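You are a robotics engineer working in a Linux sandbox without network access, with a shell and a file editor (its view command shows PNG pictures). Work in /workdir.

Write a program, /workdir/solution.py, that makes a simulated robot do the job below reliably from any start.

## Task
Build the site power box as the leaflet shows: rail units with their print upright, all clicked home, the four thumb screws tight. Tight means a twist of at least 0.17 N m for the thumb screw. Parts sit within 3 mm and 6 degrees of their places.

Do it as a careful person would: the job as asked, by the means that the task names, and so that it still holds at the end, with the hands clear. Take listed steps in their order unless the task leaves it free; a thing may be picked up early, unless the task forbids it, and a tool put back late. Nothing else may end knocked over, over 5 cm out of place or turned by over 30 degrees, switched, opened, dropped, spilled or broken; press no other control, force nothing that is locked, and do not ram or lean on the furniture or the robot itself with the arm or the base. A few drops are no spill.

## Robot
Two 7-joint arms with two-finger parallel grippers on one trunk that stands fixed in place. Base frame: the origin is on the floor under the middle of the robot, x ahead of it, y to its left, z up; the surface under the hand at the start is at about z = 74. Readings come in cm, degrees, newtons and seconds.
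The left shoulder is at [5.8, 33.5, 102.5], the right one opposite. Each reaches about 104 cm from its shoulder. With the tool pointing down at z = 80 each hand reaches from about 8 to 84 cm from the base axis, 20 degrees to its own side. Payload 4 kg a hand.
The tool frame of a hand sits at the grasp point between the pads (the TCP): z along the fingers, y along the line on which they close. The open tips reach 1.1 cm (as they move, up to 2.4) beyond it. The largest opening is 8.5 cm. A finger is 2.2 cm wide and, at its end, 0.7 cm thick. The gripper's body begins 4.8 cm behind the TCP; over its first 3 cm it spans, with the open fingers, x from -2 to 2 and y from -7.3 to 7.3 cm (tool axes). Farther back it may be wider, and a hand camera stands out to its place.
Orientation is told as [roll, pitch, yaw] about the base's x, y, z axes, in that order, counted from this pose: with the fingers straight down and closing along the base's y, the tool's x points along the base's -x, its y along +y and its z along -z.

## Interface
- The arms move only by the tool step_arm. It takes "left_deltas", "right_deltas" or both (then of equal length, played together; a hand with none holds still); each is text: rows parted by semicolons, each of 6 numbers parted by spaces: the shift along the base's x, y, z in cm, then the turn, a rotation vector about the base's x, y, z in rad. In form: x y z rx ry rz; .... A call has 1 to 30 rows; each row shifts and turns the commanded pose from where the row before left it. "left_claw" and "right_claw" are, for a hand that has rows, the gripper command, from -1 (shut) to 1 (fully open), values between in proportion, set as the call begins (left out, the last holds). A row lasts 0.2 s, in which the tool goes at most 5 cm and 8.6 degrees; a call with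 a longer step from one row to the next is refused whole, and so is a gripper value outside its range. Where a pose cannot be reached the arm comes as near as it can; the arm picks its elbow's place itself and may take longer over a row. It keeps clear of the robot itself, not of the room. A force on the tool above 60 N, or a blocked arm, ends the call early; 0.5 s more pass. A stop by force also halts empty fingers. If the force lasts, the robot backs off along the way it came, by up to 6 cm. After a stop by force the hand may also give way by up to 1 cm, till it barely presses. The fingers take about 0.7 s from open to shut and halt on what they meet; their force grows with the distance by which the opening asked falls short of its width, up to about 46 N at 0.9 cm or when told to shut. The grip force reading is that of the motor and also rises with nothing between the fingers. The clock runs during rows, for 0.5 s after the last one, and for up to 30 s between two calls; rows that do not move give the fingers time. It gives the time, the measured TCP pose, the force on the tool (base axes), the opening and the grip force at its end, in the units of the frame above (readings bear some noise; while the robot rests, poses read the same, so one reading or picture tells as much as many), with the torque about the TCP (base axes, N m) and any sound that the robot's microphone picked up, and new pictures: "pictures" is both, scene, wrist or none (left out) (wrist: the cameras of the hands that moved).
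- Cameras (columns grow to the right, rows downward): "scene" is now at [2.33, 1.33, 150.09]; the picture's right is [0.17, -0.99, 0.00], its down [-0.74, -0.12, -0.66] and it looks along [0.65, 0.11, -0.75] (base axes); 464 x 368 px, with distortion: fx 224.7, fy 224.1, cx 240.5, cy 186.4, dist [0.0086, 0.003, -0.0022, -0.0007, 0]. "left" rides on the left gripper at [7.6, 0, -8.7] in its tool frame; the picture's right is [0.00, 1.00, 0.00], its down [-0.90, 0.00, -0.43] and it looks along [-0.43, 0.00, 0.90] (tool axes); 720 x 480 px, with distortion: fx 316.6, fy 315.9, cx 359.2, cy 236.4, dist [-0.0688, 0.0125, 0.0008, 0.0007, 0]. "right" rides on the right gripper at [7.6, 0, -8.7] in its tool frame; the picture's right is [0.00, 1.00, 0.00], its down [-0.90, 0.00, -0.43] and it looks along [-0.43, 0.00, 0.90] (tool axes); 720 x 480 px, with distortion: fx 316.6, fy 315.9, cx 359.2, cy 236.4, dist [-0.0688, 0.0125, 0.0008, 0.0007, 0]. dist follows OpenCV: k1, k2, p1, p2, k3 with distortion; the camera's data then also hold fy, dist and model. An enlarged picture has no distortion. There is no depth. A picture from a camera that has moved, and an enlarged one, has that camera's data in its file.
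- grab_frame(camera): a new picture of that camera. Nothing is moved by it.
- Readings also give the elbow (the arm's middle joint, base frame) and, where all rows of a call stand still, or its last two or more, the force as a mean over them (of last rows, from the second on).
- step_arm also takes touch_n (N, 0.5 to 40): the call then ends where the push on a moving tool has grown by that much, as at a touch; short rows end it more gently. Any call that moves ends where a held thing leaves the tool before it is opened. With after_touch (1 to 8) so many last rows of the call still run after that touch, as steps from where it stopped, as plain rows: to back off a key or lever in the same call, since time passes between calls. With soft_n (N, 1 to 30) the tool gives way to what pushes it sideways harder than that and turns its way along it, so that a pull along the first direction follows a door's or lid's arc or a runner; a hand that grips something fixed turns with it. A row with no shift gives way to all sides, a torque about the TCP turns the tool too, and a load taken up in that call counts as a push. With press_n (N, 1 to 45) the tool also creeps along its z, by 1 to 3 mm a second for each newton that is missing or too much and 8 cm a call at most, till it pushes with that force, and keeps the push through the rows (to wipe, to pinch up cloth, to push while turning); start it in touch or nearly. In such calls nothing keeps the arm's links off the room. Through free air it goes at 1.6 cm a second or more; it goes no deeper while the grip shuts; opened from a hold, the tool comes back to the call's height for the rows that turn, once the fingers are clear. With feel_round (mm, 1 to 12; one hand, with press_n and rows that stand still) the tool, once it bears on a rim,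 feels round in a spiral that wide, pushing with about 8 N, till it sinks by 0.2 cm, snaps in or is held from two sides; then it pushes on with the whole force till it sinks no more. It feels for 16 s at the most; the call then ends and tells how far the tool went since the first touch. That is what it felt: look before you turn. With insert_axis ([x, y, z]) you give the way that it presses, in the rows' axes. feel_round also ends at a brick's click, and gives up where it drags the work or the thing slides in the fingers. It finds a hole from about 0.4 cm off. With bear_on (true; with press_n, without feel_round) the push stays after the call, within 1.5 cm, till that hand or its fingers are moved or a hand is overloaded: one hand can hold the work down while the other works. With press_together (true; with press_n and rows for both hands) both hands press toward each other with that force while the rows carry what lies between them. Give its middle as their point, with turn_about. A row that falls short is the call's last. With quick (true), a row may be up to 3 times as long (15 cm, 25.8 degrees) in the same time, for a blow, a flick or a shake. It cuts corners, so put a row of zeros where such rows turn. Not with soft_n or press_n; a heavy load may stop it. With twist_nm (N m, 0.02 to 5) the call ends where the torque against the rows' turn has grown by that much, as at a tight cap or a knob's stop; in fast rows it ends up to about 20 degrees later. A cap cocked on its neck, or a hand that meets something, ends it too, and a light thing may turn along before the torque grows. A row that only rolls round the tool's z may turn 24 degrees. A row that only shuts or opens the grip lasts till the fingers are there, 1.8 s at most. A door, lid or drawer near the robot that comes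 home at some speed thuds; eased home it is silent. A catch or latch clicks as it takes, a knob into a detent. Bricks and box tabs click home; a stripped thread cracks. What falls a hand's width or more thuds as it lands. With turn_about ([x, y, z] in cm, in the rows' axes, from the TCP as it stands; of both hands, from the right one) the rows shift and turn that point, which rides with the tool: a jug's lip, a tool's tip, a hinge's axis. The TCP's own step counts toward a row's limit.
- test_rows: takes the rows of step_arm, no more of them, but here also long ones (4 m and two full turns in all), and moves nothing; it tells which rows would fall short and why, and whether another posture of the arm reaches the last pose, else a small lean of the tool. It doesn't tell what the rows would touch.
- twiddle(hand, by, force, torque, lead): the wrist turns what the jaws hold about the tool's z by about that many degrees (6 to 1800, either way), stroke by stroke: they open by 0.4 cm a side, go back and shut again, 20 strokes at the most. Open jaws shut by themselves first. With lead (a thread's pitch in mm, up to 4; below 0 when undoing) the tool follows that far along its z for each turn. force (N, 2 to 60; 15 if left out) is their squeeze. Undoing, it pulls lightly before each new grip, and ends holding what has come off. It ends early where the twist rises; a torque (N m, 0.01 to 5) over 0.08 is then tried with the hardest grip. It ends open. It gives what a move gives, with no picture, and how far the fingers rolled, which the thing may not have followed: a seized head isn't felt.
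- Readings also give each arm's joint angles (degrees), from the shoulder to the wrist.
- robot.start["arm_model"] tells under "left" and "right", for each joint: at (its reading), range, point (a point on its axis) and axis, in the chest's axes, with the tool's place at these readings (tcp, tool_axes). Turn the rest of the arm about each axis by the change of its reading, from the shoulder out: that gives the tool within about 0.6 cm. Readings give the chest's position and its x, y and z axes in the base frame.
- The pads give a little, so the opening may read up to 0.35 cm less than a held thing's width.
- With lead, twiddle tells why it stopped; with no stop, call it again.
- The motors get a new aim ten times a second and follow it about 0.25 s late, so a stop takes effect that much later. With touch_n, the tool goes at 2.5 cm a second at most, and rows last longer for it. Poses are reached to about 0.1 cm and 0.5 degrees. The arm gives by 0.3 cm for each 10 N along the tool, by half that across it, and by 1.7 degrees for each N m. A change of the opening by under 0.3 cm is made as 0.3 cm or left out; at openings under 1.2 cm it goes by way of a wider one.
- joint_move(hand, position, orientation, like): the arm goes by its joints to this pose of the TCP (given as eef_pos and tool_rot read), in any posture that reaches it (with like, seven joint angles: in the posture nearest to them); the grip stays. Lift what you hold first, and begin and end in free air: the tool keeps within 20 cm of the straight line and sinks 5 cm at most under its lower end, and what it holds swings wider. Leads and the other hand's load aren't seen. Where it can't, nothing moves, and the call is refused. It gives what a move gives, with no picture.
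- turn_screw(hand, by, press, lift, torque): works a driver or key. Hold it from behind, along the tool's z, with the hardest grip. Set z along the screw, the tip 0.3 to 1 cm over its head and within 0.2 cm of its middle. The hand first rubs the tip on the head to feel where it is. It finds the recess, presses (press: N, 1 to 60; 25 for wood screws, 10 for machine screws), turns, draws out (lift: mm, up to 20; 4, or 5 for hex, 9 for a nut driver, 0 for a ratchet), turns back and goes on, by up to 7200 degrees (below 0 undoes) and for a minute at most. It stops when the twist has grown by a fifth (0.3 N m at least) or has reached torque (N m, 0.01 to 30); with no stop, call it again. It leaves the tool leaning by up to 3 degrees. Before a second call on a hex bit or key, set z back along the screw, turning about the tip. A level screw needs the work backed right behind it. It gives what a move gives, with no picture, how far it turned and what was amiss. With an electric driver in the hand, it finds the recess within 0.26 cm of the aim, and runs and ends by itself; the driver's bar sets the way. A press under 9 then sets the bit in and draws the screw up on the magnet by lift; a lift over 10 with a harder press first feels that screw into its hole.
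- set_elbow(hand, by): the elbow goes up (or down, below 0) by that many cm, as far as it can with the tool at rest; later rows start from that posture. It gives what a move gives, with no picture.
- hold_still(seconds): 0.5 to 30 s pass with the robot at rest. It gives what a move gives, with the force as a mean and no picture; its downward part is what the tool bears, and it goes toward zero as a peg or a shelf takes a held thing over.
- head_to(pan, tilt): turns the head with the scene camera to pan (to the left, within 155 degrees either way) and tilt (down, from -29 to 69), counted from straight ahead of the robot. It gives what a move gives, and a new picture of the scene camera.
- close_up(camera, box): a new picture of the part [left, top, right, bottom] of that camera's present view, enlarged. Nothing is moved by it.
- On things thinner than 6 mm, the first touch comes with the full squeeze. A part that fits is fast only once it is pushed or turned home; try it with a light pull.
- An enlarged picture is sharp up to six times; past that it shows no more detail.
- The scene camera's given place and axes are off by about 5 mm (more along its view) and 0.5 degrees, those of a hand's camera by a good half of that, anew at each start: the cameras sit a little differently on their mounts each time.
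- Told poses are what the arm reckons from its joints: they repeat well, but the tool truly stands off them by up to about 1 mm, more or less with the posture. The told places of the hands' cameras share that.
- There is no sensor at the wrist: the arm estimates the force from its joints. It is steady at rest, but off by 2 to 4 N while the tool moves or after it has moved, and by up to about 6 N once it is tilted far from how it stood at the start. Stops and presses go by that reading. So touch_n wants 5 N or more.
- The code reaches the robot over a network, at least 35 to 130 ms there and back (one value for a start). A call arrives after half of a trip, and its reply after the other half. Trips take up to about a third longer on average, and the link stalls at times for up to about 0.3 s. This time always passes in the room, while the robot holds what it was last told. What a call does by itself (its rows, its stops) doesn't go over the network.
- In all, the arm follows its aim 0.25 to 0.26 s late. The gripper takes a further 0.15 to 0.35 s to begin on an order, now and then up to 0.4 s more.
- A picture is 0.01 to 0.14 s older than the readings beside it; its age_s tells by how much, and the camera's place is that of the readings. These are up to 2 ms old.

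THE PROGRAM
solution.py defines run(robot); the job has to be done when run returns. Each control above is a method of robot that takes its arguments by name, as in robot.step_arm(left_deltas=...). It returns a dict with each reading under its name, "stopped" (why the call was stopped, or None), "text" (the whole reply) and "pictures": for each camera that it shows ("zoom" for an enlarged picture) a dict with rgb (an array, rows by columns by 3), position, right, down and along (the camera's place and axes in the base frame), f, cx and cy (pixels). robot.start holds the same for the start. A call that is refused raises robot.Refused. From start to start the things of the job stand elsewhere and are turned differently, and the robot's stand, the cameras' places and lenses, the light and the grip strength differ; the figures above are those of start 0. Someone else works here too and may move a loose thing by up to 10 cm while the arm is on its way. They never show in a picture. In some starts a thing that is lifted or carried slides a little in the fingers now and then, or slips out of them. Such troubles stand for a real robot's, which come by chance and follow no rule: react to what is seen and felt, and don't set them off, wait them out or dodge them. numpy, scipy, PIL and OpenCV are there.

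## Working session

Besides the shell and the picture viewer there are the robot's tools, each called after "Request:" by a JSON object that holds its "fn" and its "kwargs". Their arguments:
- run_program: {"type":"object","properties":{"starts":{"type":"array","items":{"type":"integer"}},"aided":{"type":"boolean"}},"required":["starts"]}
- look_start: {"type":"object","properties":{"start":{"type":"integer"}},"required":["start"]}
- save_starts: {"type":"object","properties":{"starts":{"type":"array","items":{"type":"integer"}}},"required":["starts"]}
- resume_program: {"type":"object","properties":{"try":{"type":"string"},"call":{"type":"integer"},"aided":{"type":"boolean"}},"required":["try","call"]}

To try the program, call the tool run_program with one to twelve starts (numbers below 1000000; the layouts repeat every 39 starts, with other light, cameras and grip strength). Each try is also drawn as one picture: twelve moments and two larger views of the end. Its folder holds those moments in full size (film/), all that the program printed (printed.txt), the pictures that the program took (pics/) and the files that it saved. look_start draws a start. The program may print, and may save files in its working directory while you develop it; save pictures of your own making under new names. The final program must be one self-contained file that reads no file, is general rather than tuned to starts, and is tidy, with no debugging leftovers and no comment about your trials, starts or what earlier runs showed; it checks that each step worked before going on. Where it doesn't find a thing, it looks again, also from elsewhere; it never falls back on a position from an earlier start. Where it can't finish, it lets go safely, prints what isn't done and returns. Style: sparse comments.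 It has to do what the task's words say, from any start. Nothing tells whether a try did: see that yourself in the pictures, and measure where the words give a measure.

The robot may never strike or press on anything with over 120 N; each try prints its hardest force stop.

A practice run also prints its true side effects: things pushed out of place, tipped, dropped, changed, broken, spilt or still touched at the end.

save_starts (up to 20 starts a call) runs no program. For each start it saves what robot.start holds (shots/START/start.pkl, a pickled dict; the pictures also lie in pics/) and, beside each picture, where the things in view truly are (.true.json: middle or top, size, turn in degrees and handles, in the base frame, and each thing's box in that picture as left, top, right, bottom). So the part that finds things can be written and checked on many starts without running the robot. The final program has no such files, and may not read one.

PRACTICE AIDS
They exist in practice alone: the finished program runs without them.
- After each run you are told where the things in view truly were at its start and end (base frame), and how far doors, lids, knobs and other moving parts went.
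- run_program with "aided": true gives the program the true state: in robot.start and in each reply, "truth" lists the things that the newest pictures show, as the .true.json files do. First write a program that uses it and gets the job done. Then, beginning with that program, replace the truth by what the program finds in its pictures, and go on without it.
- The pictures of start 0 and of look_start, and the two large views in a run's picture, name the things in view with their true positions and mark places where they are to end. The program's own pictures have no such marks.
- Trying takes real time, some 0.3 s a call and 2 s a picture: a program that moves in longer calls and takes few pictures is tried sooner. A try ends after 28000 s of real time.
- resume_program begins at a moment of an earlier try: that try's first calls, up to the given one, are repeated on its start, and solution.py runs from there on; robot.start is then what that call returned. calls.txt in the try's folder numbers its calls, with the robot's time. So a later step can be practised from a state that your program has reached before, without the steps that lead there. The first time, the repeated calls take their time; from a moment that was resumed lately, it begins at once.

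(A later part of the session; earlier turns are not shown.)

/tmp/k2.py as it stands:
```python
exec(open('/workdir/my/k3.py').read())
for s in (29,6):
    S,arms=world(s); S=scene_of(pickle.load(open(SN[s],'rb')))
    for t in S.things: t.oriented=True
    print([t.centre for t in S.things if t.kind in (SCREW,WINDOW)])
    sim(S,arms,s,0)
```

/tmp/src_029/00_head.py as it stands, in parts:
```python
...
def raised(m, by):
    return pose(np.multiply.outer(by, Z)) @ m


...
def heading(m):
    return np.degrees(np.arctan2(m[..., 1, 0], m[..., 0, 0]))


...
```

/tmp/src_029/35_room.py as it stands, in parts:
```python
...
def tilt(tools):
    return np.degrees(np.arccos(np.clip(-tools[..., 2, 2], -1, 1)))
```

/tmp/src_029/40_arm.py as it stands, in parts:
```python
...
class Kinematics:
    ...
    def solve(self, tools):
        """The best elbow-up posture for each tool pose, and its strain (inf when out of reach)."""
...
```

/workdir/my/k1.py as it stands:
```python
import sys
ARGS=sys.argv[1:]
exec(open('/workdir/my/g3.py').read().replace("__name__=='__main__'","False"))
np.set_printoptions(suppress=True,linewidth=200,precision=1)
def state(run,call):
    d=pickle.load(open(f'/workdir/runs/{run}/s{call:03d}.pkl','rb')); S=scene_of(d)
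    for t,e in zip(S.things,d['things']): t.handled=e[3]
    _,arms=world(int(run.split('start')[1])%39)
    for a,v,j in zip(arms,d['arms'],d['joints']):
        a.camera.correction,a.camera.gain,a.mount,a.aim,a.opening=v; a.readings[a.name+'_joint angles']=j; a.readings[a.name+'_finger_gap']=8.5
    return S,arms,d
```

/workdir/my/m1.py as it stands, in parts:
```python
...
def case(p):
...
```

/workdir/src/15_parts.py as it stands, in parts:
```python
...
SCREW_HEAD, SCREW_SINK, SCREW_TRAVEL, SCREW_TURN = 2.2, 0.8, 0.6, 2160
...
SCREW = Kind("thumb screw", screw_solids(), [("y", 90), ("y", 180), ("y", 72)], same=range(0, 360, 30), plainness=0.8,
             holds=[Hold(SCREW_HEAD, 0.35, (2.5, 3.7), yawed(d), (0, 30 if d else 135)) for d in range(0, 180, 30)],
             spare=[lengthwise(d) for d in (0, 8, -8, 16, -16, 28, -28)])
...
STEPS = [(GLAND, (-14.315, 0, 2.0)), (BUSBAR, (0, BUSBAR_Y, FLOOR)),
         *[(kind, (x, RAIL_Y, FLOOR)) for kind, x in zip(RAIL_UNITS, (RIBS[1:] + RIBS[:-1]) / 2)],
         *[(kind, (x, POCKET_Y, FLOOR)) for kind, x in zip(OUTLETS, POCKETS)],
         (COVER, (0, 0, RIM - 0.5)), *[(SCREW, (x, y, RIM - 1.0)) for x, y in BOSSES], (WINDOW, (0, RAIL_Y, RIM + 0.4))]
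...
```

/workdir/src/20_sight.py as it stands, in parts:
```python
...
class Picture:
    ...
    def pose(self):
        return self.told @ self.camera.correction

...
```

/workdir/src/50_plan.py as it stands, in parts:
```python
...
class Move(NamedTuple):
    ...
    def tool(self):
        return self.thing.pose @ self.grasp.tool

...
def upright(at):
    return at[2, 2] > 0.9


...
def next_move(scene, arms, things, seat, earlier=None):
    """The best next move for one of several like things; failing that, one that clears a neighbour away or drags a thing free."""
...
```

```bash
cd /workdir; ls runs/032_start297/*.pkl | tail -12; cat my/k2.py; grep -n "TAKE\|^==" runs/032_start297/log.txt | cut -c1-200 | tail -22; cat my/dbg.py
```

```text
runs/032_start297/s420.pkl
runs/032_start297/s520.pkl
runs/032_start297/s533.pkl
runs/032_start297/s552.pkl
runs/032_start297/s653.pkl
runs/032_start297/s665.pkl
runs/032_start297/s684.pkl
runs/032_start297/s784.pkl
runs/032_start297/s797.pkl
runs/032_start297/s798.pkl
runs/032_start297/s802.pkl
runs/032_start297/s806.pkl
exec(open('/workdir/my/k1.py').read())
def why(S,arms,t,top=8):
    G=grasps_of(t.kind,True); R=S.relief(t); rows=[]
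    lift=R.lacking(t.pose,bulk_points(t.kind),3)+1
    print(t.kind.name,t.centre,'local',apply(inv(S.case.pose),t.centre),'h',round(heading(t.pose@pose(rotation=turn('y',-90)))),'lift',lift)
    T=t.pose@G.tools; ok=(tilt(T)<76)&(np.abs(T[:,2,1])<.2)
    for f in np.unique(G.families[ok]):
        k=np.flatnonzero(G.families==f); k=k[G.openings[k]==G.openings[k].min()]
        room=np.array([R.lacking(T[k],pts,l) for l,pts in enumerate(hand_points(G.widths[k[0]],G.openings[k[0]]))]).T; i=room.max(1).argmin()
        st=[np.max([a.kinematics.strain(raised(T[k[i]],h)) for h in (0,lift)]) for a in arms]; st0=[a.kinematics.strain(T[k[i]]) for a in arms]
        rows.append((max(room[i].max(),0)+3*(min(st)>99),'w%.1f t%.0f z%s x%s lack %s strain %s %s'%(G.widths[k[0]],tilt(T[k[i]]),T[k[i],:3,2],T[k[i],:3,0],room[i].round(2).tolist(),np.array(st0),np.array(st))))
    for _,r in sorted(rows)[:top]: print('  ',r)
481:== cover at call 389 cpu 192 real 1166
485:TAKE cover left cost 1.3 w1.3 tilt 0/0 [58.68 30.92 74.  ] t0 h-90  -> seat
498:== thumb screw at call 402 cpu 196 real 1198
502:TAKE thumb screw right cost 5.7 w2.2 tilt 45/45 [ 31.62 -23.92  75.1 ] t90 h9  -> seat
521:== thumb screw at call 420 cpu 202 real 1250
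641:== thumb screw at call 520 cpu 204 real 1621
645:TAKE thumb screw left cost 5.8 w2.2 tilt 0/0 [33.82  6.58 75.1 ] t90 h-159  -> [49.82 17.22 75.1 ] t90 h82
657:== thumb screw at call 533 cpu 210 real 1652
660:TAKE thumb screw left cost 4.0 w2.2 tilt 30/60 [50.1  17.42 75.1 ] t90 h83  -> seat
682:== thumb screw at call 552 cpu 216 real 1715
803:== thumb screw at call 653 cpu 218 real 2119
806:TAKE thumb screw right cost 5.6 w2.2 tilt 0/0 [32.35 -0.63 75.1 ] t90 h128  -> [ 49.89 -17.51  75.1 ] t90 h-84
818:== thumb screw at call 665 cpu 222 real 2147
821:TAKE thumb screw right cost 3.9 w2.2 tilt 30/60 [ 50.   -17.49  75.1 ] t90 h-85  -> seat
843:== thumb screw at call 684 cpu 230 real 2211
963:== thumb screw at call 784 cpu 232 real 2597
967:TAKE thumb screw left cost 5.8 w2.2 tilt 15/15 [69.84  1.55 75.1 ] t90 h-68  -> [71.3  10.49 75.1 ] t90 h-96
979:== thumb screw at call 797 cpu 234 real 2621
982:== thumb screw at call 798 cpu 237 real 2627
986:== thumb screw at call 802 cpu 242 real 2641
988:== thumb screw at call 802 cpu 245 real 2644
992:== thumb screw at call 806 cpu 250 real 2657


# ======== DEBUG
import time, pickle, traceback, os, re
LOG = open("log.txt", "w")
def log(*a):
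    print(*a, file=LOG, flush=True)
def fmt(m):
    return "%s t%.0f h%.0f" % (np.round(m[:3, 3], 2), np.degrees(np.arccos(min(1, abs(m[2, 2])))), heading(m))
def diff(a, b):
    d = inv(a) @ b
    return "%s %s" % (np.round(d[:3, 3], 2), np.round(np.degrees(rotvec(d[:3, :3])), 1))
NCALL, TRUTH, JOB = [0], [None], [None]
_call = Arm.call
def call(self, control, **arguments):
    if control == "joint_move": log("  joints", self.reading("joint angles"), "like", arguments.get("like"), np.round(arguments["position"]), np.round(arguments["orientation"]))
    reply = _call(self, control, **arguments)
    NCALL[0] += 1
    if reply.get("truth"): TRUTH[0] = reply["truth"]
    opts = {k: (v.count(";") + 1 if isinstance(v, str) else np.round(v, 2).tolist()) for k, v in arguments.items() if k not in ("hand", "camera", "box")}
    extra = [l for l in reply["text"].split("\n") if not re.match(r"(left|right|chest|head|time_s)[_ :]", l) and l.strip() and l != reply["stopped"]]
    if control != "close_up":
        log("#%d %.0fs %s %s" % (NCALL[0], reply["time_s"], control[:5], " ".join("%s=%s" % (k.replace("left_", "L").replace("right_", "R"), v) for k, v in opts.items())),
            "| %s t%.0f F%s g%.2f" % (self.tool[:3, 3].round(2), tilt(self.tool), self.reading("wrist_force").round(0), self.gap),
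            "STOP " + re.sub(r"stopped in row|\(\w+ hand\)|; the commanded pose now lies on the row's line, as far along as the tool got", "", reply["stopped"]).replace("the force on the tool changed by as much as was asked", "touch") if reply["stopped"] else "", " / ".join(extra)[:VERBOSE])
    return reply
VERBOSE = 400
Arm.call = call
def draw(p, things, name):
    im = p.rgb.copy()
    for t in things:
        if not p.shows(t.centre, -250): continue
        e = Edges(t, [q for o in things if o is not t for q in o.parts], p, .2)
        if not e.count: continue
        near = (e.weights * np.exp(-(e.offsets / max(.06 / e.pixel, 1.3)) ** 2 / 2)).max(1)
        for u, n, c in zip(p.project(e.points), near, e.crease):
            cv2.circle(im, tuple((u * 16).round().astype(int)), 12, (0, 255, 255) if c else (255, 0, 255) if n > .15 else (255, 255, 0) if n > .04 else (255, 0, 0), -1, cv2.LINE_AA, 4)
    cv2.imwrite(name, im[..., ::-1], [1, 88])
_picture = Arm.picture
LAST = [None]
def picture(self, box, shadow=0.25):
    p = LAST[0] = _picture(self, box, shadow)
    p.call = NCALL[0]
    d = dict(png=cv2.imencode(".png", p.rgb)[1], told=p.told, f=p.focal, cx=p.middle[0], cy=p.middle[1], tool=self.tool, gap=self.gap, shadow=shadow, arm=self.name,
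             held=self.held and KINDS.index(self.held.kind), hold=self.hold, planned=self.held and inv(self.grasp.tool), truth=TRUTH[0], snap=snapshot(JOB[0]))
    pickle.dump(d, open("p%03d.pkl" % NCALL[0], "wb"))
    return LAST[0]
Arm.picture = picture
def truth_error(t):
    if not TRUTH[0] or t.kind in (SCREW, WINDOW, STRIP, LEAFLET): return ""
    d = min([q for q in TRUTH[0] if t.kind.name.split()[0] in q["name"]] or TRUTH[0], key=lambda q: np.linalg.norm(q["centre"] - t.centre))
    return "e%s" % np.round(t.centre - d["centre"], 1)
_look = Job.look
def look(self, arm, focus, *a):
    for t in self.scene.known: t.merit = None
    before, hold = {t: t.pose for t in self.scene.known}, arm.hold
    r = _look(self, arm, focus, *a)
    draw(LAST[0], self.scene.known + ([arm.held] if arm.held else []), "v%03d.jpg" % NCALL[0])
    log("  look v%03d" % NCALL[0], "odd", [o.round() for o in r], "; ".join("%s %.2f %s" % (t.kind.name[:6], t.merit, "LOST" if t.pose is None else "d%.2f%s %s" % (np.linalg.norm(t.centre - apply(p, t.kind.shape.centre)), "o" * t.oriented, truth_error(t))) for t, p in before.items() if t.merit is not None))
    if arm.held: log("  hold %.2f" % arm.held.merit, np.round(apply(arm.hold, arm.held.kind.shape.centre) - apply(hold, arm.held.kind.shape.centre), 2), np.round(np.degrees(rotvec(arm.hold[:3, :3] @ hold[:3, :3].T)), 1), truth_error(arm.held))
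    return r
Job.look = look
_take = Job.take
def take(self, move):
    log("TAKE", move.thing.kind.name, move.arm.name, "cost %.1f w%.1f tilt %.0f/%.0f" % (move.cost, move.grasp.width, tilt(move.tool), -1 if move.place is None else tilt(move.goal @ move.grasp.tool)), fmt(move.thing.pose), "astray" * move.thing.astray, "->", "seat" if move.anchor else "any" if move.place is None else fmt(move.goal))
    return _take(self, move)
Job.take = take
_drag = Job.drag
def drag(self, move):
    log("NOTE DRAG", move.thing.kind.name, move.arm.name, "t%.0f" % tilt(move.tool), fmt(move.thing.pose), "->", fmt(move.goal)); _drag(self, move)
Job.drag = drag
_init = Job.__init__
def init(self, robot):
    _init(self, robot); JOB[0] = self
Job.__init__ = init
_search, _lose = Scene.search, Scene.lose
def search(self, *a, **k):
    before = self.lost; _search(self, *a, **k)
    if 0 < len(before) < 8 and len(self.lost) < len(before): log("NOTE search@%d" % NCALL[0], " ".join("%s:%s" % (t.kind.name[:5], "-" if t.pose is None else "%.2f%s" % (t.merit, t.centre.round().astype(int))) for t in before))
_hunt, _recheck = Scene.hunt, Scene.recheck
def hunt(self, thing, pictures, around):
    t0 = time.process_time(); _hunt(self, thing, pictures, around)
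    log("NOTE hunt@%d %s %.2f/%.2f" % (NCALL[0], thing.kind.name[:5], thing.merit, thing.score), "-" if thing.pose is None else "%s z%s%s %s" % (thing.centre.round(1), thing.pose[2, :3].round(1), "A" * thing.astray, truth_error(thing)), "%.0fs" % (time.process_time() - t0))
    pickle.dump(dict(kind=KINDS.index(thing.kind), around=around, calls=[p.call for p in pictures], pose=thing.pose), open("h%03d.pkl" % NCALL[0], "wb"))
    for p in pictures: draw(p, self.known, "v%03d.jpg" % p.call)
def recheck(self, pictures):
    before = self.lost; _recheck(self, pictures)
    for t in before:
        if t.pose is not None: log("NOTE back@%d %s %.2f" % (NCALL[0], t.kind.name[:5], t.merit))
Scene.hunt, Scene.recheck = hunt, recheck
def lose(self, thing, gone=False):
    log("NOTE lost@%d %s %.2f" % (NCALL[0], thing.kind.name[:5], getattr(thing, "merit", None) or 0)); _lose(self, thing, gone)
Scene.search, Scene.lose = search, lose
_survey = Job.survey
def survey(self):
    _survey(self)
    log("SURVEY lost", [t.kind.name for t in self.scene.lost], "; ".join("%s %.2f%s %s" % (t.kind.name[:6], t.merit, "o" * t.oriented, np.round(t.centre).astype(int)) for t in self.scene.known))
    for a in self.arms: log(" cam", a.camera.gain.round(2), diff(np.eye(4), a.camera.correction))
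Job.survey = survey
KINDS = [CASE, LEAFLET, STRIP] + [k for k, _ in STEPS]
def snapshot(job):
    s = job.scene
    return dict(table=s.table, active=job.active.name, seated=[(KINDS.index(k), p) for k, p in s.case.seated],
                things=[(KINDS.index(t.kind), t.pose, t.oriented, t.handled) for t in s.things], extra=[(t.astray, t.last, t.former) for t in s.things],
                joints=[a.reading("joint angles") for a in job.arms], arms=[(a.camera.correction, a.camera.gain, a.mount, a.aim, a.opening) for a in job.arms], call=NCALL[0])
_advance = Job.advance
def advance(self, kind, seat):
    pickle.dump(snapshot(self), open("s%03d.pkl" % NCALL[0], "wb"))
    log("== %s at call %d cpu %.0f real %.0f" % (kind.name, NCALL[0], time.process_time(), time.time() - T0))
    return _advance(self, kind, seat)
Job.advance = advance
T0 = time.time()
def restore(robot, path):
    d = pickle.load(open(path, "rb"))
    first = pickle.load(open("/workdir/shots/0/start.pkl", "rb"))
    class R:
        start = {**first, **{k: v for k, v in robot.start.items() if k != "pictures"}}
        def __getattr__(self, k): return getattr(robot, k)
    job = Job(R())
    job.scene = Scene(d["table"]); job.scene.things = []
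    for k, p, o, h in d["things"]:
        t = job.scene.case if KINDS[k] is CASE else Thing(KINDS[k])
        t.pose, t.oriented, t.handled = p, o, h
        job.scene.things.append(t)
    for t, e in zip(job.scene.things, d.get("extra", [])): t.astray, t.last, t.former = e
    job.scene.case.seated = [(KINDS[k], p) for k, p in d["seated"]]
    for a, v in zip(job.arms, d["arms"]): a.camera.correction, a.camera.gain, a.mount, a.aim, a.opening = v
    job.active = job.arms[HANDS.index(d["active"])]
    NCALL[0] = d["call"]
    return job
def guarded(f):
    try: f()
    except Exception:
        log(traceback.format_exc()); print(traceback.format_exc().strip().split("\n")[-1])
    print("calls", NCALL[0], "cpu %.0f real %.0f" % (time.process_time(), time.time() - T0))
```

```bash
cd /workdir; sed -i 's/    return at\[2, 2\] > 0.9$/    return bool(at[2, 2] > 0.9)/' src/50_plan.py
cat > /tmp/a.py <<'E'
exec(open('/workdir/my/k2.py').read())
for call in (798,802,806):
    S,arms,d=state('032_start297',call)
    t=[t for t in S.known if t.kind is SCREW][0]
    seat=raised(pose(STEPS[len(S.case.seated)][1]),SCREW_TRAVEL)
    print('case',S.case.pose[:3,3],heading(S.case.pose),'seat',(S.case.pose@seat)[:3,3], 'table',S.table)
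    for rep in range(4):
        m=next_move(S,arms,[t],seat)
        v=m.viewpoint
        print(call,m.arm.name,'cost %.1f'%m.cost,m.grasp.family,'tool',m.tool[:3,3],'z',m.tool[:3,2].round(2).tolist(),'x',m.tool[:3,0].round(2).tolist(),'tilt',tilt(m.tool),'anchor',m.anchor is not None,'view',v[:3,3],tilt(v),m.arm.kinematics.solve(v),m.arm.kinematics.solve(m.tool))
        t.shunned.append((m.arm,m.grasp.family))
    break
E
time python /tmp/a.py
```

```text
case [55.3  0.  74. ] -89.85754237837793 seat [63.3 13.4 79. ] table [64.1  0.1]
798 right cost 5.7 524 tool [71.   6.5 77.2] z [0.05, 0.5, -0.87] x [-0.09, -0.86, -0.5] tilt 30.000000000000004 anchor True view [71.   6.5 85.2] 0.0 (array([  31.3,   79.8, -179.2,    0. ,  179.2,  100.2, -127.3]), array(inf)) (array([  20.8,   69.4,   -0. ,   45.6,  -32.9,   55.2, -100. ]), array(0.))
798 right cost 9.7 524 tool [71.   6.5 77.2] z [0.05, 0.5, -0.87] x [-0.09, -0.86, -0.5] tilt 30.000000000000004 anchor True view [71.   6.5 85.2] 0.0 (array([  31.3,   79.8, -179.2,    0. ,  179.2,  100.2, -127.3]), array(inf)) (array([  20.8,   69.4,   -0. ,   45.6,  -32.9,   55.2, -100. ]), array(0.))
798 right cost 13.7 524 tool [71.   6.5 77.2] z [0.05, 0.5, -0.87] x [-0.09, -0.86, -0.5] tilt 30.000000000000004 anchor True view [71.   6.5 85.2] 0.0 (array([  31.3,   79.8, -179.2,    0. ,  179.2,  100.2, -127.3]), array(inf)) (array([  20.8,   69.4,   -0. ,   45.6,  -32.9,   55.2, -100. ]), array(0.))
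798 right cost 17.7 524 tool [71.   6.5 77.2] z [0.05, 0.5, -0.87] x [-0.09, -0.86, -0.5] tilt 30.000000000000004 anchor True view [71.   6.5 85.2] 0.0 (array([  31.3,   79.8, -179.2,    0. ,  179.2,  100.2, -127.3]), array(inf)) (array([  20.8,   69.4,   -0. ,   45.6,  -32.9,   55.2, -100. ]), array(0.))
real	0m1.989s
user	0m2.978s
sys	0m0.123s
```

```bash
cd /workdir; sed -n 664,762p runs/032_start296/log.txt | cut -c1-210
```

```text
#543 1201s step_ Ldeltas=1 Lclaw=-0.25 | [58.45 23.57 83.47] t0 F[0. 0. 1.] g3.21  
#544 1202s step_ Ldeltas=1 | [58.43 23.56 86.51] t0 F[ 2.  3. -0.] g3.21  
== thumb screw at call 544 cpu 203 real 1779
#545 1206s step_ Ldeltas=16 Lclaw=1.0 | [ 35.97  47.99 104.96] t0 F[-1.  2.  1.] g8.49  
#546 1212s step_ Rdeltas=26 Rclaw=1.0 | [48.64 23.54 84.88] t0 F[-1. -0. -3.] g8.52  
  look v547 odd [] screw  0.90 d0.45o ; thumb  0.80 d0.27o ; thumb  0.78 d0.30o ; thumb  0.93 d0.23o ; window 0.78 d0.58o 
TAKE thumb screw right cost 5.2 w2.2 tilt 30/60 [52.17 23.99 75.1 ] t90 h-172  -> seat
#548 1216s step_ Rdeltas=5 Rclaw=-0.23 | [48.2  23.44 80.83] t30 F[-2. -2. -3.] g3.33  
#549 1218s step_ Rdeltas=2 touch_n=12 | [48.25 23.43 76.86] t30 F[-1. -2. -1.] g3.33  
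#550 1219s step_ Rdeltas=1 Rclaw=-1.0 | [48.25 23.44 76.87] t30 F[-1. -2. -1.] g2.16  
#551 1220s step_ Rdeltas=2 | [48.22 23.44 78.41] t30 F[-2. -2. -2.] g2.16  
#552 1225s step_ Rdeltas=21 | [79.03 -0.74 86.62] t60 F[-0. -0. -3.] g2.16  
  look v553 odd [] case 0.79 d0.16o 
  hold 0.96 [-0.08  0.03 -0.06] [ 0.  -0.3  0.1] 
#554 1230s step_ Rdeltas=1 | [79.09 -0.61 86.6 ] t60 F[-0. -1. -2.] g2.16  
#555 1231s step_ Rdeltas=1 | [78.04 -0.89 86.68] t60 F[-1. -2. -2.] g2.16  
#556 1232s step_ Rdeltas=1 touch_n=10 | [78.01 -0.82 84.67] t60 F[-2. -1. -2.] g2.16  
#557 1235s step_ Rdeltas=13 touch_n=10 | [78.05 -0.88 83.83] t61 F[-1. -2. -0.] g2.16 STOP  12 : touch 
#558 1237s step_ Rdeltas=7 touch_n=10 | [78.06 -0.88 83.84] t60 F[-1. -1. -0.] g2.16 STOP  7 : touch 
  gauge 0.05
#559 1238s step_ Rdeltas=2 | [79.14 -0.64 84.39] t60 F[-2. -1. -1.] g2.16  
#560 1242s step_ Rdeltas=14 touch_n=10 | [79.09 -0.77 83.01] t60 F[-2. -3. -4.] g2.16 STOP  14 : touch 
  proud -0.03
#561 1243s step_ Rdeltas=1 Rclaw=-0.23 | [79.13 -0.63 83.27] t60 F[-0. -1. -1.] g3.33  
#562 1244s step_ Rdeltas=2 | [79.09 -0.65 85.88] t60 F[-1. -0. -2.] g3.33  
== thumb screw at call 562 cpu 209 real 1837
NOTE stroke right 10 30.0
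#563 1246s step_ Rdeltas=7 Rclaw=1.0 | [78.44 -0.9  91.11] t30 F[ 0. -1. -3.] g8.52  
NOTE lost@564 thumb 0.02
  look v564 odd [] case 0.78 d0.09o ; thumb  0.02 LOST
FAILED a thumb screw does not stand in its hole 
== thumb screw at call 564 cpu 212 real 1843
#565 1251s step_ Rdeltas=5 Rclaw=1.0 | [ 72.96 -10.71 103.59] t25 F[-1. -1. -2.] g8.52  
#567 1255s step_ Rdeltas=12 Rclaw=1.0 | [ 35.99 -48.06 105.02] t0 F[-1. -3. -2.] g8.52  
#568 1258s step_ Ldeltas=12 Lclaw=1.0 | [72.07 17.28 91.66] t45 F[-3.  0.  2.] g8.49  
#570 1262s step_ Ldeltas=12 Lclaw=1.0 | [ 35.95  47.96 105.03] t0 F[ 1. -0. -0.] g8.49  
#571 1266s step_ Rdeltas=13 Rclaw=1.0 | [ 72.13 -15.47  91.58] t45 F[-3. -2. -0.] g8.52  
NOTE hunt@572 thumb 0.35/0.11 - 8s
#573 1285s step_ Rdeltas=10 Rclaw=1.0 | [39.65 -1.31 97.68] t25 F[-1. -1. -3.] g8.52  
#575 1287s step_ Rdeltas=6 Rclaw=1.0 | [ 39.62 -22.34  97.67] t25 F[ 0. -1. -2.] g8.52  
#577 1291s step_ Rdeltas=8 | [ 41.98 -50.02  87.99] t0 F[-1.  0. -1.] g8.52  
#578 1293s step_ Rdeltas=3 | [ 42.01 -50.04 101.01] t0 F[-0. -2. -2.] g8.52  
  joints [120.1 -17.1 138.9  97.8  12.1  69.5  -4.1] like [-36.6, 1.6, -0.0, 117.9, -22.1, 42.1, 50.6] [ 42. -50. 101.] [  0.  25. 180.]
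#579 1301s joint position=[42.0, -50.0, 101.0] orientation=[0.0, 25.0, 180.0] like=[-36.6, 1.6, -0.0, 117.9, -22.1, 42.1, 50.6] | [ 42.03 -50.   100.99] t25 F[-1. -1. -2.] g8.52  
#580 1302s step_ Rdeltas=3 Rclaw=1.0 | [ 39.66 -43.34  97.68] t25 F[-0. -2. -2.] g8.52  
#582 1305s step_ Rdeltas=6 Rclaw=1.0 | [ 61.68 -43.29  97.72] t25 F[ 0. -1. -3.] g8.52  
#584 1308s step_ Rdeltas=6 Rclaw=1.0 | [ 61.68 -22.44  97.89] t25 F[-1. -2. -1.] g8.52  
#586 1310s step_ Rdeltas=6 Rclaw=1.0 | [61.69 -1.28 97.65] t25 F[-2. -2. -1.] g8.52  
#588 1313s step_ Rdeltas=5 Rclaw=1.0 | [75.93 -1.43 89.65] t45 F[-2. -2. -3.] g8.52  
#590 1316s step_ Rdeltas=6 Rclaw=1.0 | [ 81.7  -22.32  97.74] t25 F[-1. -2. -1.] g8.52  
#592 1320s step_ Rdeltas=6 Rclaw=1.0 | [ 81.71 -43.27  97.74] t25 F[-1. -2. -1.] g8.52  
#594 1324s step_ Rdeltas=11 Rclaw=1.0 | [ 35.92 -48.06 105.06] t0 F[ 2. -2. -2.] g8.52  
#595 1327s step_ Ldeltas=7 Lclaw=1.0 | [39.82 20.63 97.75] t25 F[-2.  2.  2.] g8.49  
#597 1330s step_ Ldeltas=6 Lclaw=1.0 | [39.64 41.74 97.83] t25 F[-0. -0.  1.] g8.49  
#599 1333s step_ Ldeltas=5 | [42.02 35.   87.88] t0 F[-1.  1.  1.] g8.49  
#600 1335s step_ Ldeltas=8 Lclaw=1.0 | [39.74 62.64 97.68] t25 F[-1. -0.  1.] g8.49  
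#602 1339s step_ Ldeltas=6 Lclaw=1.0 | [61.67 62.76 97.78] t25 F[0. 1. 0.] g8.49  
#604 1342s step_ Ldeltas=6 Lclaw=1.0 | [61.8  41.63 97.8 ] t25 F[-1.  4.  0.] g8.49  
NOTE search@605 thumb:0.86[78 33 75]
#606 1347s step_ Ldeltas=11 Lclaw=1.0 | [77.19 30.87 84.7 ] t15 F[-1.  2. -0.] g8.49  
  look v607 odd [] thumb  0.96 d0.05o 
TAKE thumb screw left cost 5.6 w2.2 tilt 15/15 [78.65 35.18 75.1 ] t90 h-109  -> [79.1  34.53 75.1 ] t90 h142
#608 1350s step_ Ldeltas=2 Lclaw=-0.23 | [77.44 31.72 80.81] t15 F[-1. -0. -2.] g3.27  
#609 1352s step_ Ldeltas=2 touch_n=12 | [77.49 31.69 76.81] t15 F[-0.  0.  0.] g3.27  
#610 1353s step_ Ldeltas=1 Lclaw=-1.0 | [77.51 31.68 76.86] t15 F[-0.  0.  0.] g2.16  
#611 1354s step_ Ldeltas=2 | [77.47 31.78 78.31] t15 F[ 0.  0. -2.] g2.16  
#612 1359s step_ Ldeltas=17 | [76.26 36.75 78.89] t15 F[-0.  2.  2.] g2.16  
  look v613 odd [] 
  hold 0.79 [0.06 0.04 0.02] [-0.  -0.4  0.1] 
#614 1360s step_ Ldeltas=1 | [76.13 36.97 78.87] t16 F[-1.  1. -1.] g2.16  
#615 1362s step_ Ldeltas=2 touch_n=10 | [76.16 36.88 76.86] t16 F[-2.  1.  5.] g2.16  
#616 1363s step_ Ldeltas=1 Lclaw=-0.23 | [76.12 36.89 76.67] t16 F[-2.  1.  2.] g3.33  
#617 1364s step_ Ldeltas=2 | [76.09 36.9  79.19] t16 F[-1.  1.  0.] g3.33  
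== thumb screw at call 617 cpu 243 real 1971
#618 1371s step_ Ldeltas=26 Lclaw=1.0 | [75.96 37.04 84.93] t0 F[1. 0. 1.] g8.52  
  look v619 odd [] case 0.93 d0.12o ; thumb  0.93 d0.12o 
TAKE thumb screw left cost 3.9 w2.2 tilt 30/60 [79.16 34.72 75.1 ] t90 h145  -> seat
#620 1374s step_ Ldeltas=5 Lclaw=-0.23 | [75.89 37.01 80.79] t30 F[-2.  2.  0.] g3.33  
#621 1376s step_ Ldeltas=2 touch_n=12 | [75.95 37.05 76.88] t30 F[-0.  1.  1.] g3.33  
#622 1378s step_ Ldeltas=1 Lclaw=-1.0 | [75.94 37.05 76.91] t30 F[-1.  3.  2.] g2.19  
#623 1379s step_ Ldeltas=2 | [75.96 36.99 78.44] t30 F[-1.  1. -0.] g2.19  
#624 1385s step_ Ldeltas=30 | [79.26  2.63 86.47] t60 F[-3.  2.  3.] g2.19  
  look v625 odd [] 
  hold 0.93 [-0.02  0.06 -0.02] [-0.  -0.2  0. ] 
#626 1387s step_ Ldeltas=1 | [79.26  2.6  86.51] t60 F[-4.  4.  2.] g2.19  
#627 1388s step_ Ldeltas=1 | [78.16  2.39 86.55] t60 F[-4.  1. -0.] g2.19  
#628 1389s step_ Ldeltas=1 touch_n=10 | [78.19  2.35 84.66] t60 F[-2.  3.  3.] g2.19  
#629 1392s step_ Ldeltas=13 touch_n=10 | [78.24  2.36 83.82] t61 F[-2.  3.  5.] g2.19 STOP  13 : touch 
#630 1395s step_ Ldeltas=8 touch_n=10 | [78.22  2.36 83.81] t61 F[-2.  1.  4.] g2.19 STOP  8 : touch 
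  gauge 0.05
#631 1396s step_ Ldeltas=2 | [79.28  2.63 84.38] t61 F[-3.  0.  1.] g2.19  
#632 1400s step_ Ldeltas=14 touch_n=10 | [79.34  2.6  83.02] t61 F[-1.  2.  4.] g2.16 STOP  14 : touch 
  proud 0.01
#633 1401s step_ Ldeltas=1 Lclaw=-0.23 | [79.23  2.58 83.02] t61 F[-3.  2.  4.] g3.33  
#634 1402s step_ Ldeltas=2 | [79.22  2.63 85.47] t60 F[-2.  0.  1.] g3.33  
== thumb screw at call 634 cpu 245 real 2022
NOTE stroke left 10 30.0
#635 1406s step_ Ldeltas=15 Lclaw=1.0 | [77.29  0.35 90.81] t30 F[-1.  3.  1.] g8.49  
  look v636 odd [] case 0.67 d0.16o ; thumb  0.98 d0.13o 
```

```bash
cd /workdir; cat src/30_scene.py
```

```text
# ---------------------------------------------------------------- the table and what is on it

LARGE = [[CASE], [COVER], [STRIP]]
SMALL = [OUTLETS + RAIL_UNITS, [BUSBAR, GLAND], [WINDOW], [SCREW]]
SURE, CONVINCING, BELIED = 0.72, 0.55, 0.4
UNSEEN = Shape([block("black", 3, 3, (0, 0.3))])


def table_middle(shot):
    """Finds the teal table top in the head camera's picture."""
    xs, ys = np.arange(0, 141.0), np.arange(-110, 111.0)
    points = apply(inv(camera_pose(shot)), grid(xs, ys, [TABLE_Z]))
    lens = np.array([[shot["f"], 0, shot["cx"]], [0, shot["fy"], shot["cy"]], [0, 0, 1.0]])
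    pixels = cv2.projectPoints(points, np.zeros(3), np.zeros(3), lens, np.array(shot["dist"], float))[0]
    light = np.log(cv2.remap(np.asarray(shot["rgb"]), np.float32(pixels.reshape(len(xs), len(ys), 2)), None, cv2.INTER_LINEAR) + 5.0)
    hue = light[..., 1:] - light[..., :1]
    sample = hue[35:95, 60:170].reshape(-1, 2)
    sample = sample[(sample[:, 0] > 0.12) & (sample[:, 0] > sample[:, 1] - 0.15)]
    teal = np.exp(-(np.linalg.norm(hue - np.median(sample[sample[:, 1] > np.median(sample[:, 1])], 0), axis=-1) / 0.15) ** 4)
    cover = cv2.boxFilter(teal, -1, tuple(int(v) for v in 2 * TABLE_HALF[::-1]), borderType=cv2.BORDER_CONSTANT)
    i, j = np.unravel_index(cover.argmax(), cover.shape)
    return np.array([xs[i], ys[j]]) - 0.5


class Scene:
    """What is believed about the things on the table."""

    def __init__(self, table):
        self.table, self.case, self.blocked = table, Thing(CASE), []
        self.things = [self.case, Thing(LEAFLET), Thing(STRIP)] + [Thing(kind) for kind, _ in STEPS]

    @property
    def known(self):
        return [t for t in self.things if t.pose is not None]

    @property
    def lost(self):
        return [t for t in self.things if t.pose is None]

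    def parts(self, *but):
        return [part for t in self.known if t not in but for part in t.parts]

    def relief(self, *but):
        doubtful = [part for t in self.lost if t.former is not None for part in t.copy(t.former).parts]
        return Relief(self.table, self.parts(*but) + doubtful + self.blocked)

    def inward(self, thing):
        return np.min(TABLE_HALF - np.abs(thing.centre[:2] - self.table))

    def block(self, place):
        """Keeps away from a place at which something unseen was felt."""
        self.blocked.append((UNSEEN, pose(np.r_[place[:2, 3], TABLE_Z])))

    def align(self, pictures):
        """Corrects the table's middle by where the pictures show its edges."""
        offsets = spaced(-6, 6, 0.2)
        for axis in (0, 1):
            rim = grid(*[(-half, half) if k == axis else spaced(6 - half, half - 6, 2) for k, half in enumerate(TABLE_HALF)], [0])
            along, scores = np.eye(3)[axis], 0
            points = np.r_[self.table, TABLE_Z] + rim + offsets[:, None, None] * along
            for picture in pictures:
                for reach in (-0.6, -0.2, 0.2, 0.6):
                    bare = likeness(picture.sample(picture.project(points + reach * np.sign(rim) * along)), 0)
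                    scores -= np.sign(reach) * np.sum(bare * picture.shows(points, 15), 1)
            self.table[axis] += offsets[scores.argmax()]

    def find_leaflet(self, pictures):
        """The leaflet stands on the far half of the table and faces the robot."""
        places = np.r_[self.table, TABLE_Z] + grid(spaced(0, 25, 0.7), spaced(-40, 40, 1.0), [0])
        poses, evidence = pose(places, turn("z", -90)), Evidence(LEAFLET, pictures, self.parts(), self.table)
        leaflet = next(t for t in self.things if t.kind is LEAFLET)
        leaflet.pose = poses[np.concatenate([evidence.scores(part, 1500) for part in np.array_split(poses, 10)]).argmax()]
        fit(leaflet, pictures, self.parts(leaflet), blurs=(1.0, *ROUGH))
        leaflet.merit = judge(leaflet, pictures, self.parts(leaflet))  #D

    def guesses(self, kind, count, pictures, single):
        """Fitted poses of a kind among what the pictures leave unexplained, as (merit, thing)."""
        known, chosen, results = self.parts(), [], []
        seated, looks = self.case.seated * (kind is CASE), kind
        if seated:
            solids = kind.solids + [moved(solid, seat) for part, seat in seated for solid in part.solids]
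            looks = Kind(kind.name, solids, colour="yellow" if COVER in dict(seated) else "floor")
        searches = [Search(looks, picture, known, self.table) for picture in pictures]
        spots = [(amount * (1 - 0.4 * np.abs(2 * np.divide(cell, s.own.shape) - 1).max() ** 4), k, cell)
                 for k, s in enumerate(searches) for amount, cell in s.spots(count + 3)]
        for _, k, cell in sorted(spots, reverse=True):
            place = searches[k].places[cell]
            if len(chosen) < 2 * count + 3 and sum(np.linalg.norm(place - other) < 0.7 * kind.shape.radius for other in chosen) < 2:
                chosen.append(place)
                for score, at in searches[k].best(cell):
                    guess = Thing(kind, at)
                    guess.seated = seated
                    if score > 0 and self.inward(guess) > -2:
                        fit(guess, [pictures[k]], known)
                        shares = [exposure(guess, p, known) if p is pictures[k] or not single else 0 for p in pictures]
                        views = [p for p, share in zip(pictures, shares) if share > 0.3]
                        if views and self.inward(guess) > -1.2:
                            fit(guess, views, known, blurs=FINE)
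                            likely = min(1, 0.4 + max(shares)) * (0.7 if guess.pose[2, 2] < -0.9 else 1)
                            if self.inward(guess) < 1:
                                likely *= 1.15 if guess.centre[0] < self.table[0] - 30 else 0.8
                            results.append((judge(guess, views, known) * likely, guess))
        return results

    def search(self, pictures, groups=(*LARGE, *SMALL), single=False, levels=(SURE, CONVINCING, CONVINCING)):
        """Looks for lost things on the table, large ones first, and takes the most convincing guesses first."""
        for group, least in itertools.product(groups, levels):
            wanted = [t.kind for t in self.lost if t.kind in group]
            guesses = [g for kind in dict.fromkeys(wanted) for g in self.guesses(kind, wanted.count(kind), pictures, single)]
            for merit, guess in sorted(guesses, key=lambda g: -g[0]):
                thing = next((t for t in self.lost if t.kind is guess.kind), None)
                if thing and merit > least * guess.kind.plainness and not any(guess.overlaps(t) for t in self.known):
                    thing.astray, thing.trust = False, 1
                    thing.merit = merit  #D
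                    self.accept(thing, guess.pose, pictures)

    def trace(self, thing, pictures, around):
        """Where near a place the pictures hint at a lost thing."""
        known = self.parts()
        amount, spot = next(Evidence(thing.kind, pictures, known, self.table).spots(around, Relief(self.table, known), 1))
        return spot if amount > 0.7 and thing.kind.shape.radius < 10 else around

    def hunt(self, thing, pictures, around):
        """Looks near a place for a thing in any pose, also on top of others; a free pose that it has yields only to a clearly better one."""
        def tried(at, favour=0.0, spread=ANYHOW):
            guess = Thing(kind, at)
            fit(guess, pictures, known, spread, blurs=FINE if favour else ROUGH)
            merit, hints, points = judge(guess, pictures, known), evidence.scores(guess.pose[None], 1000)[0], apply(guess.pose, skin)
            free = np.mean(relief.under(points, 0) - points[:, 2] > 0.5) < 0.03
            possible = (hints > 0.02 or free and merit > SURE) and points[:, 2].min() > TABLE_Z - 0.5
            return merit * possible, max(hints, 0), favour * free + 0.02 * guess.pose[2, 2], guess.pose

        def ranked(trials):
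            most = max(0.1, *(hints for _, hints, _, _ in trials))
            return sorted(trials, key=lambda trial: -trial[0] - 0.5 * trial[1] / most - trial[2])

        kind, known, skin = thing.kind, self.parts(thing), thing.kind.shape.surface(250)[0]
        relief, evidence = Relief(self.table, known), Evidence(kind, pictures, known, self.table)
        spots = list(evidence.spots(around if thing.pose is None else thing.centre, relief, 3))
        found = [candidate for amount, spot in spots if amount >= 0.6 * spots[0][0] for candidate in evidence.poses(spot, relief)]
        starts = [at for _, at in sorted(found, key=lambda candidate: -candidate[0])[:14]]
        if self.case.pose is not None:
            starts += [raised(self.case.pose @ pose(place), 0.4) for wanted, place in STEPS[len(self.case.seated):][:1] if wanted is kind]
        trials = ranked([tried(at) for at in starts])
        flips = [pose(skin.mean(0)) @ pose(rotation=turn(axis, 180)) @ pose(-skin.mean(0)) for axis in "xyz"]
        trials = ranked(trials + [tried(trial[3] @ flip) for trial in trials[:4] for flip in flips])
        for shakes in np.random.default_rng(0).normal(size=(4, 6, 6)) * ANYHOW:
            if 0.2 < trials[0][0] < 0.85 * kind.plainness:
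                middle = trials[0][3] @ pose(skin.mean(0))
                trials = ranked(trials + [tried(middle @ twist(shake) @ pose(-skin.mean(0))) for shake in shakes])
        if thing.pose is not None:
            self.refit(thing, pictures, known)
            trials = ranked(trials + [tried(thing.pose, 0.12, NUDGED / 10)])
        merit, _, _, at = trials[0]
        thing.merit, thing.score = trials[0][:2]  #D
        if merit > CONVINCING * kind.plainness:
            on_another = any(thing.copy(at).overlaps(other) for other in self.known if other is not thing)
            thing.astray, thing.oriented, thing.trust = on_another or not kind.at_rest(at), kind.unmarked, 1
            self.accept(thing, at, pictures)

    def recheck(self, pictures):
        """Takes back lost things that are still where they were; they are less readily doubted again."""
        for thing in self.lost:
            trial, others = thing.copy(thing.former), self.parts()
            if thing.former is not None and (views := [p for p in pictures if exposure(trial, p, others) > 0.4]):
                merit = self.refit(trial, views, others)
                thing.merit = merit  #D
                if merit > CONVINCING * thing.kind.plainness:
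                    thing.trust += 1
                    self.accept(thing, trial.pose, views)

    def confirm(self, picture, focus, carried=()):
        """Refits the things near a point that the picture shows; those that it belies are lost."""
        for thing in self.known:
            if thing.kind is LEAFLET or np.linalg.norm(thing.centre - focus) > 13 + thing.kind.shape.radius:
                continue
            trial, others = thing.copy(thing.pose), self.parts(thing) + list(carried)
            share = exposure(thing, picture, others) * (2 if thing.kind.shape.radius > 10 else 1)
            if share > 0.35:
                merit = self.refit(trial, [picture], others)
                thing.merit = merit  #D
                if merit * thing.trust < BELIED * thing.kind.plainness * min(1, share + 0.2):
                    self.lose(thing)
                elif share > 0.5 or thing is self.case:
                    self.accept(thing, trial.pose, [picture], carried)
            elif share > 0.08 and thing is self.case:
                fit(trial, [picture], others, NUDGED * (0.3, 0.3, 1, 1, 1, 0.05), blurs=FINE)
                thing.put(trial.pose)

    @staticmethod
    def refit(thing, pictures, others):
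        if thing.astray:
            return refit(thing, pictures, others, ANYHOW / 5, ANYHOW / 2)
        merit = refit(thing, pictures, others, NUDGED, NUDGED)
        if thing.kind is SCREW and abs(thing.pose[2, 2]) < 0.5:
            tipping = inv(SCREW.rests[1]) @ SCREW.rests[3]
            rival = thing.copy(thing.pose @ (tipping if thing.pose[2, 2] < 0.15 else inv(tipping)))
            if (better := refit(rival, pictures, others, NUDGED, NUDGED)) > merit + 0.1:
                thing.pose, merit = rival.pose, better
        return merit

    def accept(self, thing, at, pictures, carried=()):
        thing.put(at)
        thing.oriented |= orient(thing, [p for p in pictures if p.shows(thing.centre)], self.parts(thing) + list(carried))
        thing.put(thing.pose)

    def lose(self, thing, gone=False):
        """Gives up a thing's pose; unless it is known to be gone from there, that pose is checked again first."""
        thing.last, thing.former, thing.pose = thing.centre, None if gone else thing.pose, None
        thing.oriented = thing.kind.unmarked

    def strangers(self, picture, carried=()):
        """Places on the table where the picture shows something unexplained."""
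        search = Search(SCREW, picture, self.parts() + list(carried), self.table)
        inside = np.all(np.abs(search.places[..., :2] - self.table) < TABLE_HALF - 3, -1)
        odd = cv2.erode(np.uint8(search.free & inside & (search.bare < 0.02)), np.ones((6, 6)), borderValue=0)
        count, _, stats, middles = cv2.connectedComponentsWithStats(odd)
        return [search.places[int(row), int(column)] for (column, row), size in zip(middles[1:], stats[1:, 4]) if size > 25]
```

```bash
cd /workdir; cat my/env.py | head -60; ls runs/032_start296 | head -30; tail -20 runs/032_start296/printed.txt | cut -c1-300
```

```text
import glob,json,pickle,time,os
from PIL import Image
exec(''.join(open(f).read() for f in sorted(glob.glob('/workdir/src/*.py'))))
def truth(s):
    T={}
    for f in glob.glob(f'/workdir/shots/{s%39}/pics/*.true.json'):
        d=json.load(open(f))
        for t in (d if isinstance(d,list) else d['things']): T[t['name'],tuple(t['centre'])]=t
    return list(T.values())
MOUNT=pose([7.6,0,-8.7],np.array([[0,1,0],[-.9026,0,-.4305],[-.4305,0,.9026]]).T)
def loadpic(f,cam,gap=8.5):
    d=json.load(open(f+'.json')); d['rgb']=np.array(Image.open(f+'.png').convert('RGB'))
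    return Picture(d,cam,camera_pose(d)@inv(MOUNT),gap)
def overlay(p,things,others=[]):
    im=p.rgb.copy()
    for t in things:
        e=Edges(t,[q for o in things if o is not t for q in o.parts]+others,p,.2)
        if not e.count: continue
        near=(e.weights*np.exp(-(e.offsets/max(.06/e.pixel,1.3))**2/2)).max(1)
        for u,n,c in zip(p.project(e.points),near,e.crease): cv2.circle(im,tuple((u*16).round().astype(int)),12,(0,255,255) if c else (255,0,255) if n>.15 else (255,0,0) if n>.04 else (0,0,0),-1,cv2.LINE_AA,4)
    return im
def show(ims,cols=2,f='/workdir/my/m.png',k=1):
    ims=[cv2.resize(i,(int(720*k),int(482*k)),interpolation=cv2.INTER_AREA) for i in ims]; ims+= [ims[0]*0]*(-len(ims)%cols)
    Image.fromarray(np.vstack([np.hstack(ims[i:i+cols]) for i in range(0,len(ims),cols)])).save(f)
def loadsurvey(run,n=6):
    z=sorted(glob.glob(f'/workdir/runs/{run}/pics/*_zoom.png'))[:2*n]; cams=[Camera(),Camera()]
    pics=[loadpic(f[:-4],cams[i//n]) for i,f in enumerate(z)]
    for i,c in enumerate(cams): c.balance(pics[n*i:n*i+n])
    return pics,cams
KINDS=[CASE,LEAFLET,STRIP]+[k for k,_ in STEPS]
def loadscene(f,cams=None):
    d=pickle.load(open(f,'rb')); S=Scene(d['table']); S.things=[]
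    for k,p,o,h in d['things']:
        t=S.case if KINDS[k] is CASE else Thing(KINDS[k]); t.pose,t.oriented=p,o; S.things.append(t)
    S.case.seated=[(KINDS[k],p) for k,p in d['seated']]
    if cams:
        for c,a in zip(cams[::-1],d['arms']): c.correction,c.gain=a[:2]
    return S
def crop(p,t,others,r,sz=300,dots=True):
    c=p.project(t.centre); M=np.float32([[sz/2/r,0,sz/2-c[0]*sz/2/r],[0,sz/2/r,sz/2-c[1]*sz/2/r]]); im=cv2.warpAffine(p.rgb,M,(sz,sz),flags=cv2.INTER_CUBIC)
    e=Edges(t,others,p,.3)
    if e.count and dots:
        near=(e.weights*np.exp(-(e.offsets/max(.1/e.pixel,1.3))**2/2)).max(1)
        for u,n,cr in zip(p.project(e.points)@M[:,:2].T+M[:,2],near,e.crease): cv2.circle(im,tuple((u*16).round().astype(int)),22,(0,255,255) if cr else (255,0,255) if n>.2 else (255,255,0) if n>.08 else (255,0,0),-1,cv2.LINE_AA,4)
    return im
def tile(ims,cols):
    ims=ims+[ims[0]*0]*(-len(ims)%cols); Image.fromarray(np.vstack([np.hstack(ims[i:i+cols]) for i in range(0,len(ims),cols)])).save('/workdir/my/m.png')
def scene_of(d):
    S=Scene(d['table']); S.things=[]
    for k,p,o,h in d['things']:
        t=S.case if KINDS[k] is CASE else Thing(KINDS[k]); t.pose,t.oriented=p,o; S.things.append(t)
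    S.case.seated=[(KINDS[k],p) for k,p in d['seated']]
    for t,e in zip(S.things,d.get('extra',[])): t.astray,t.last,t.former=e
    return S
def loaddump(f):
    d=pickle.load(open(f,'rb')); c=Camera(); c.correction,c.gain=d['snap']['arms'][HANDS.index(d['arm'])][:2]; T=d['told']
    p=Picture(dict(rgb=cv2.imdecode(d['png'],1),position=T[:3,3],right=T[:3,0],down=T[:3,1],along=T[:3,2],f=d['f'],cx=d['cx'],cy=d['cy']),c,d['tool'],d['gap'],d['shadow'])
    return p,scene_of(d['snap']),d
calls.txt
end.jpg
end_raw.jpg
film
film.png
h572.pkl
log.txt
p005.pkl
p007.pkl
p009.pkl
p011.pkl
p013.pkl
p016.pkl
p018.pkl
p020.pkl
p022.pkl
p024.pkl
p026.pkl
p028.pkl
p034.pkl
p041.pkl
p047.pkl
p055.pkl
p061.pkl
p068.pkl
p070.pkl
p072.pkl
p078.pkl
p086.pkl
p093.pkl
The power box is built.
calls 1108 cpu 278 real 3882
calls 1111 cpu 278 real 3888
```

```bash
cd /workdir; python - <<'E'
import cv2,numpy as np
ims=[cv2.imread(f'runs/032_start296/v{n}.jpg') for n in (553,564,566,636)]
ims=[cv2.resize(i,(800,534)) for i in ims]
cv2.imwrite('my/m.png',np.vstack([np.hstack(ims[:2]),np.hstack(ims[2:])]))
E
```

```text
(no output)
```

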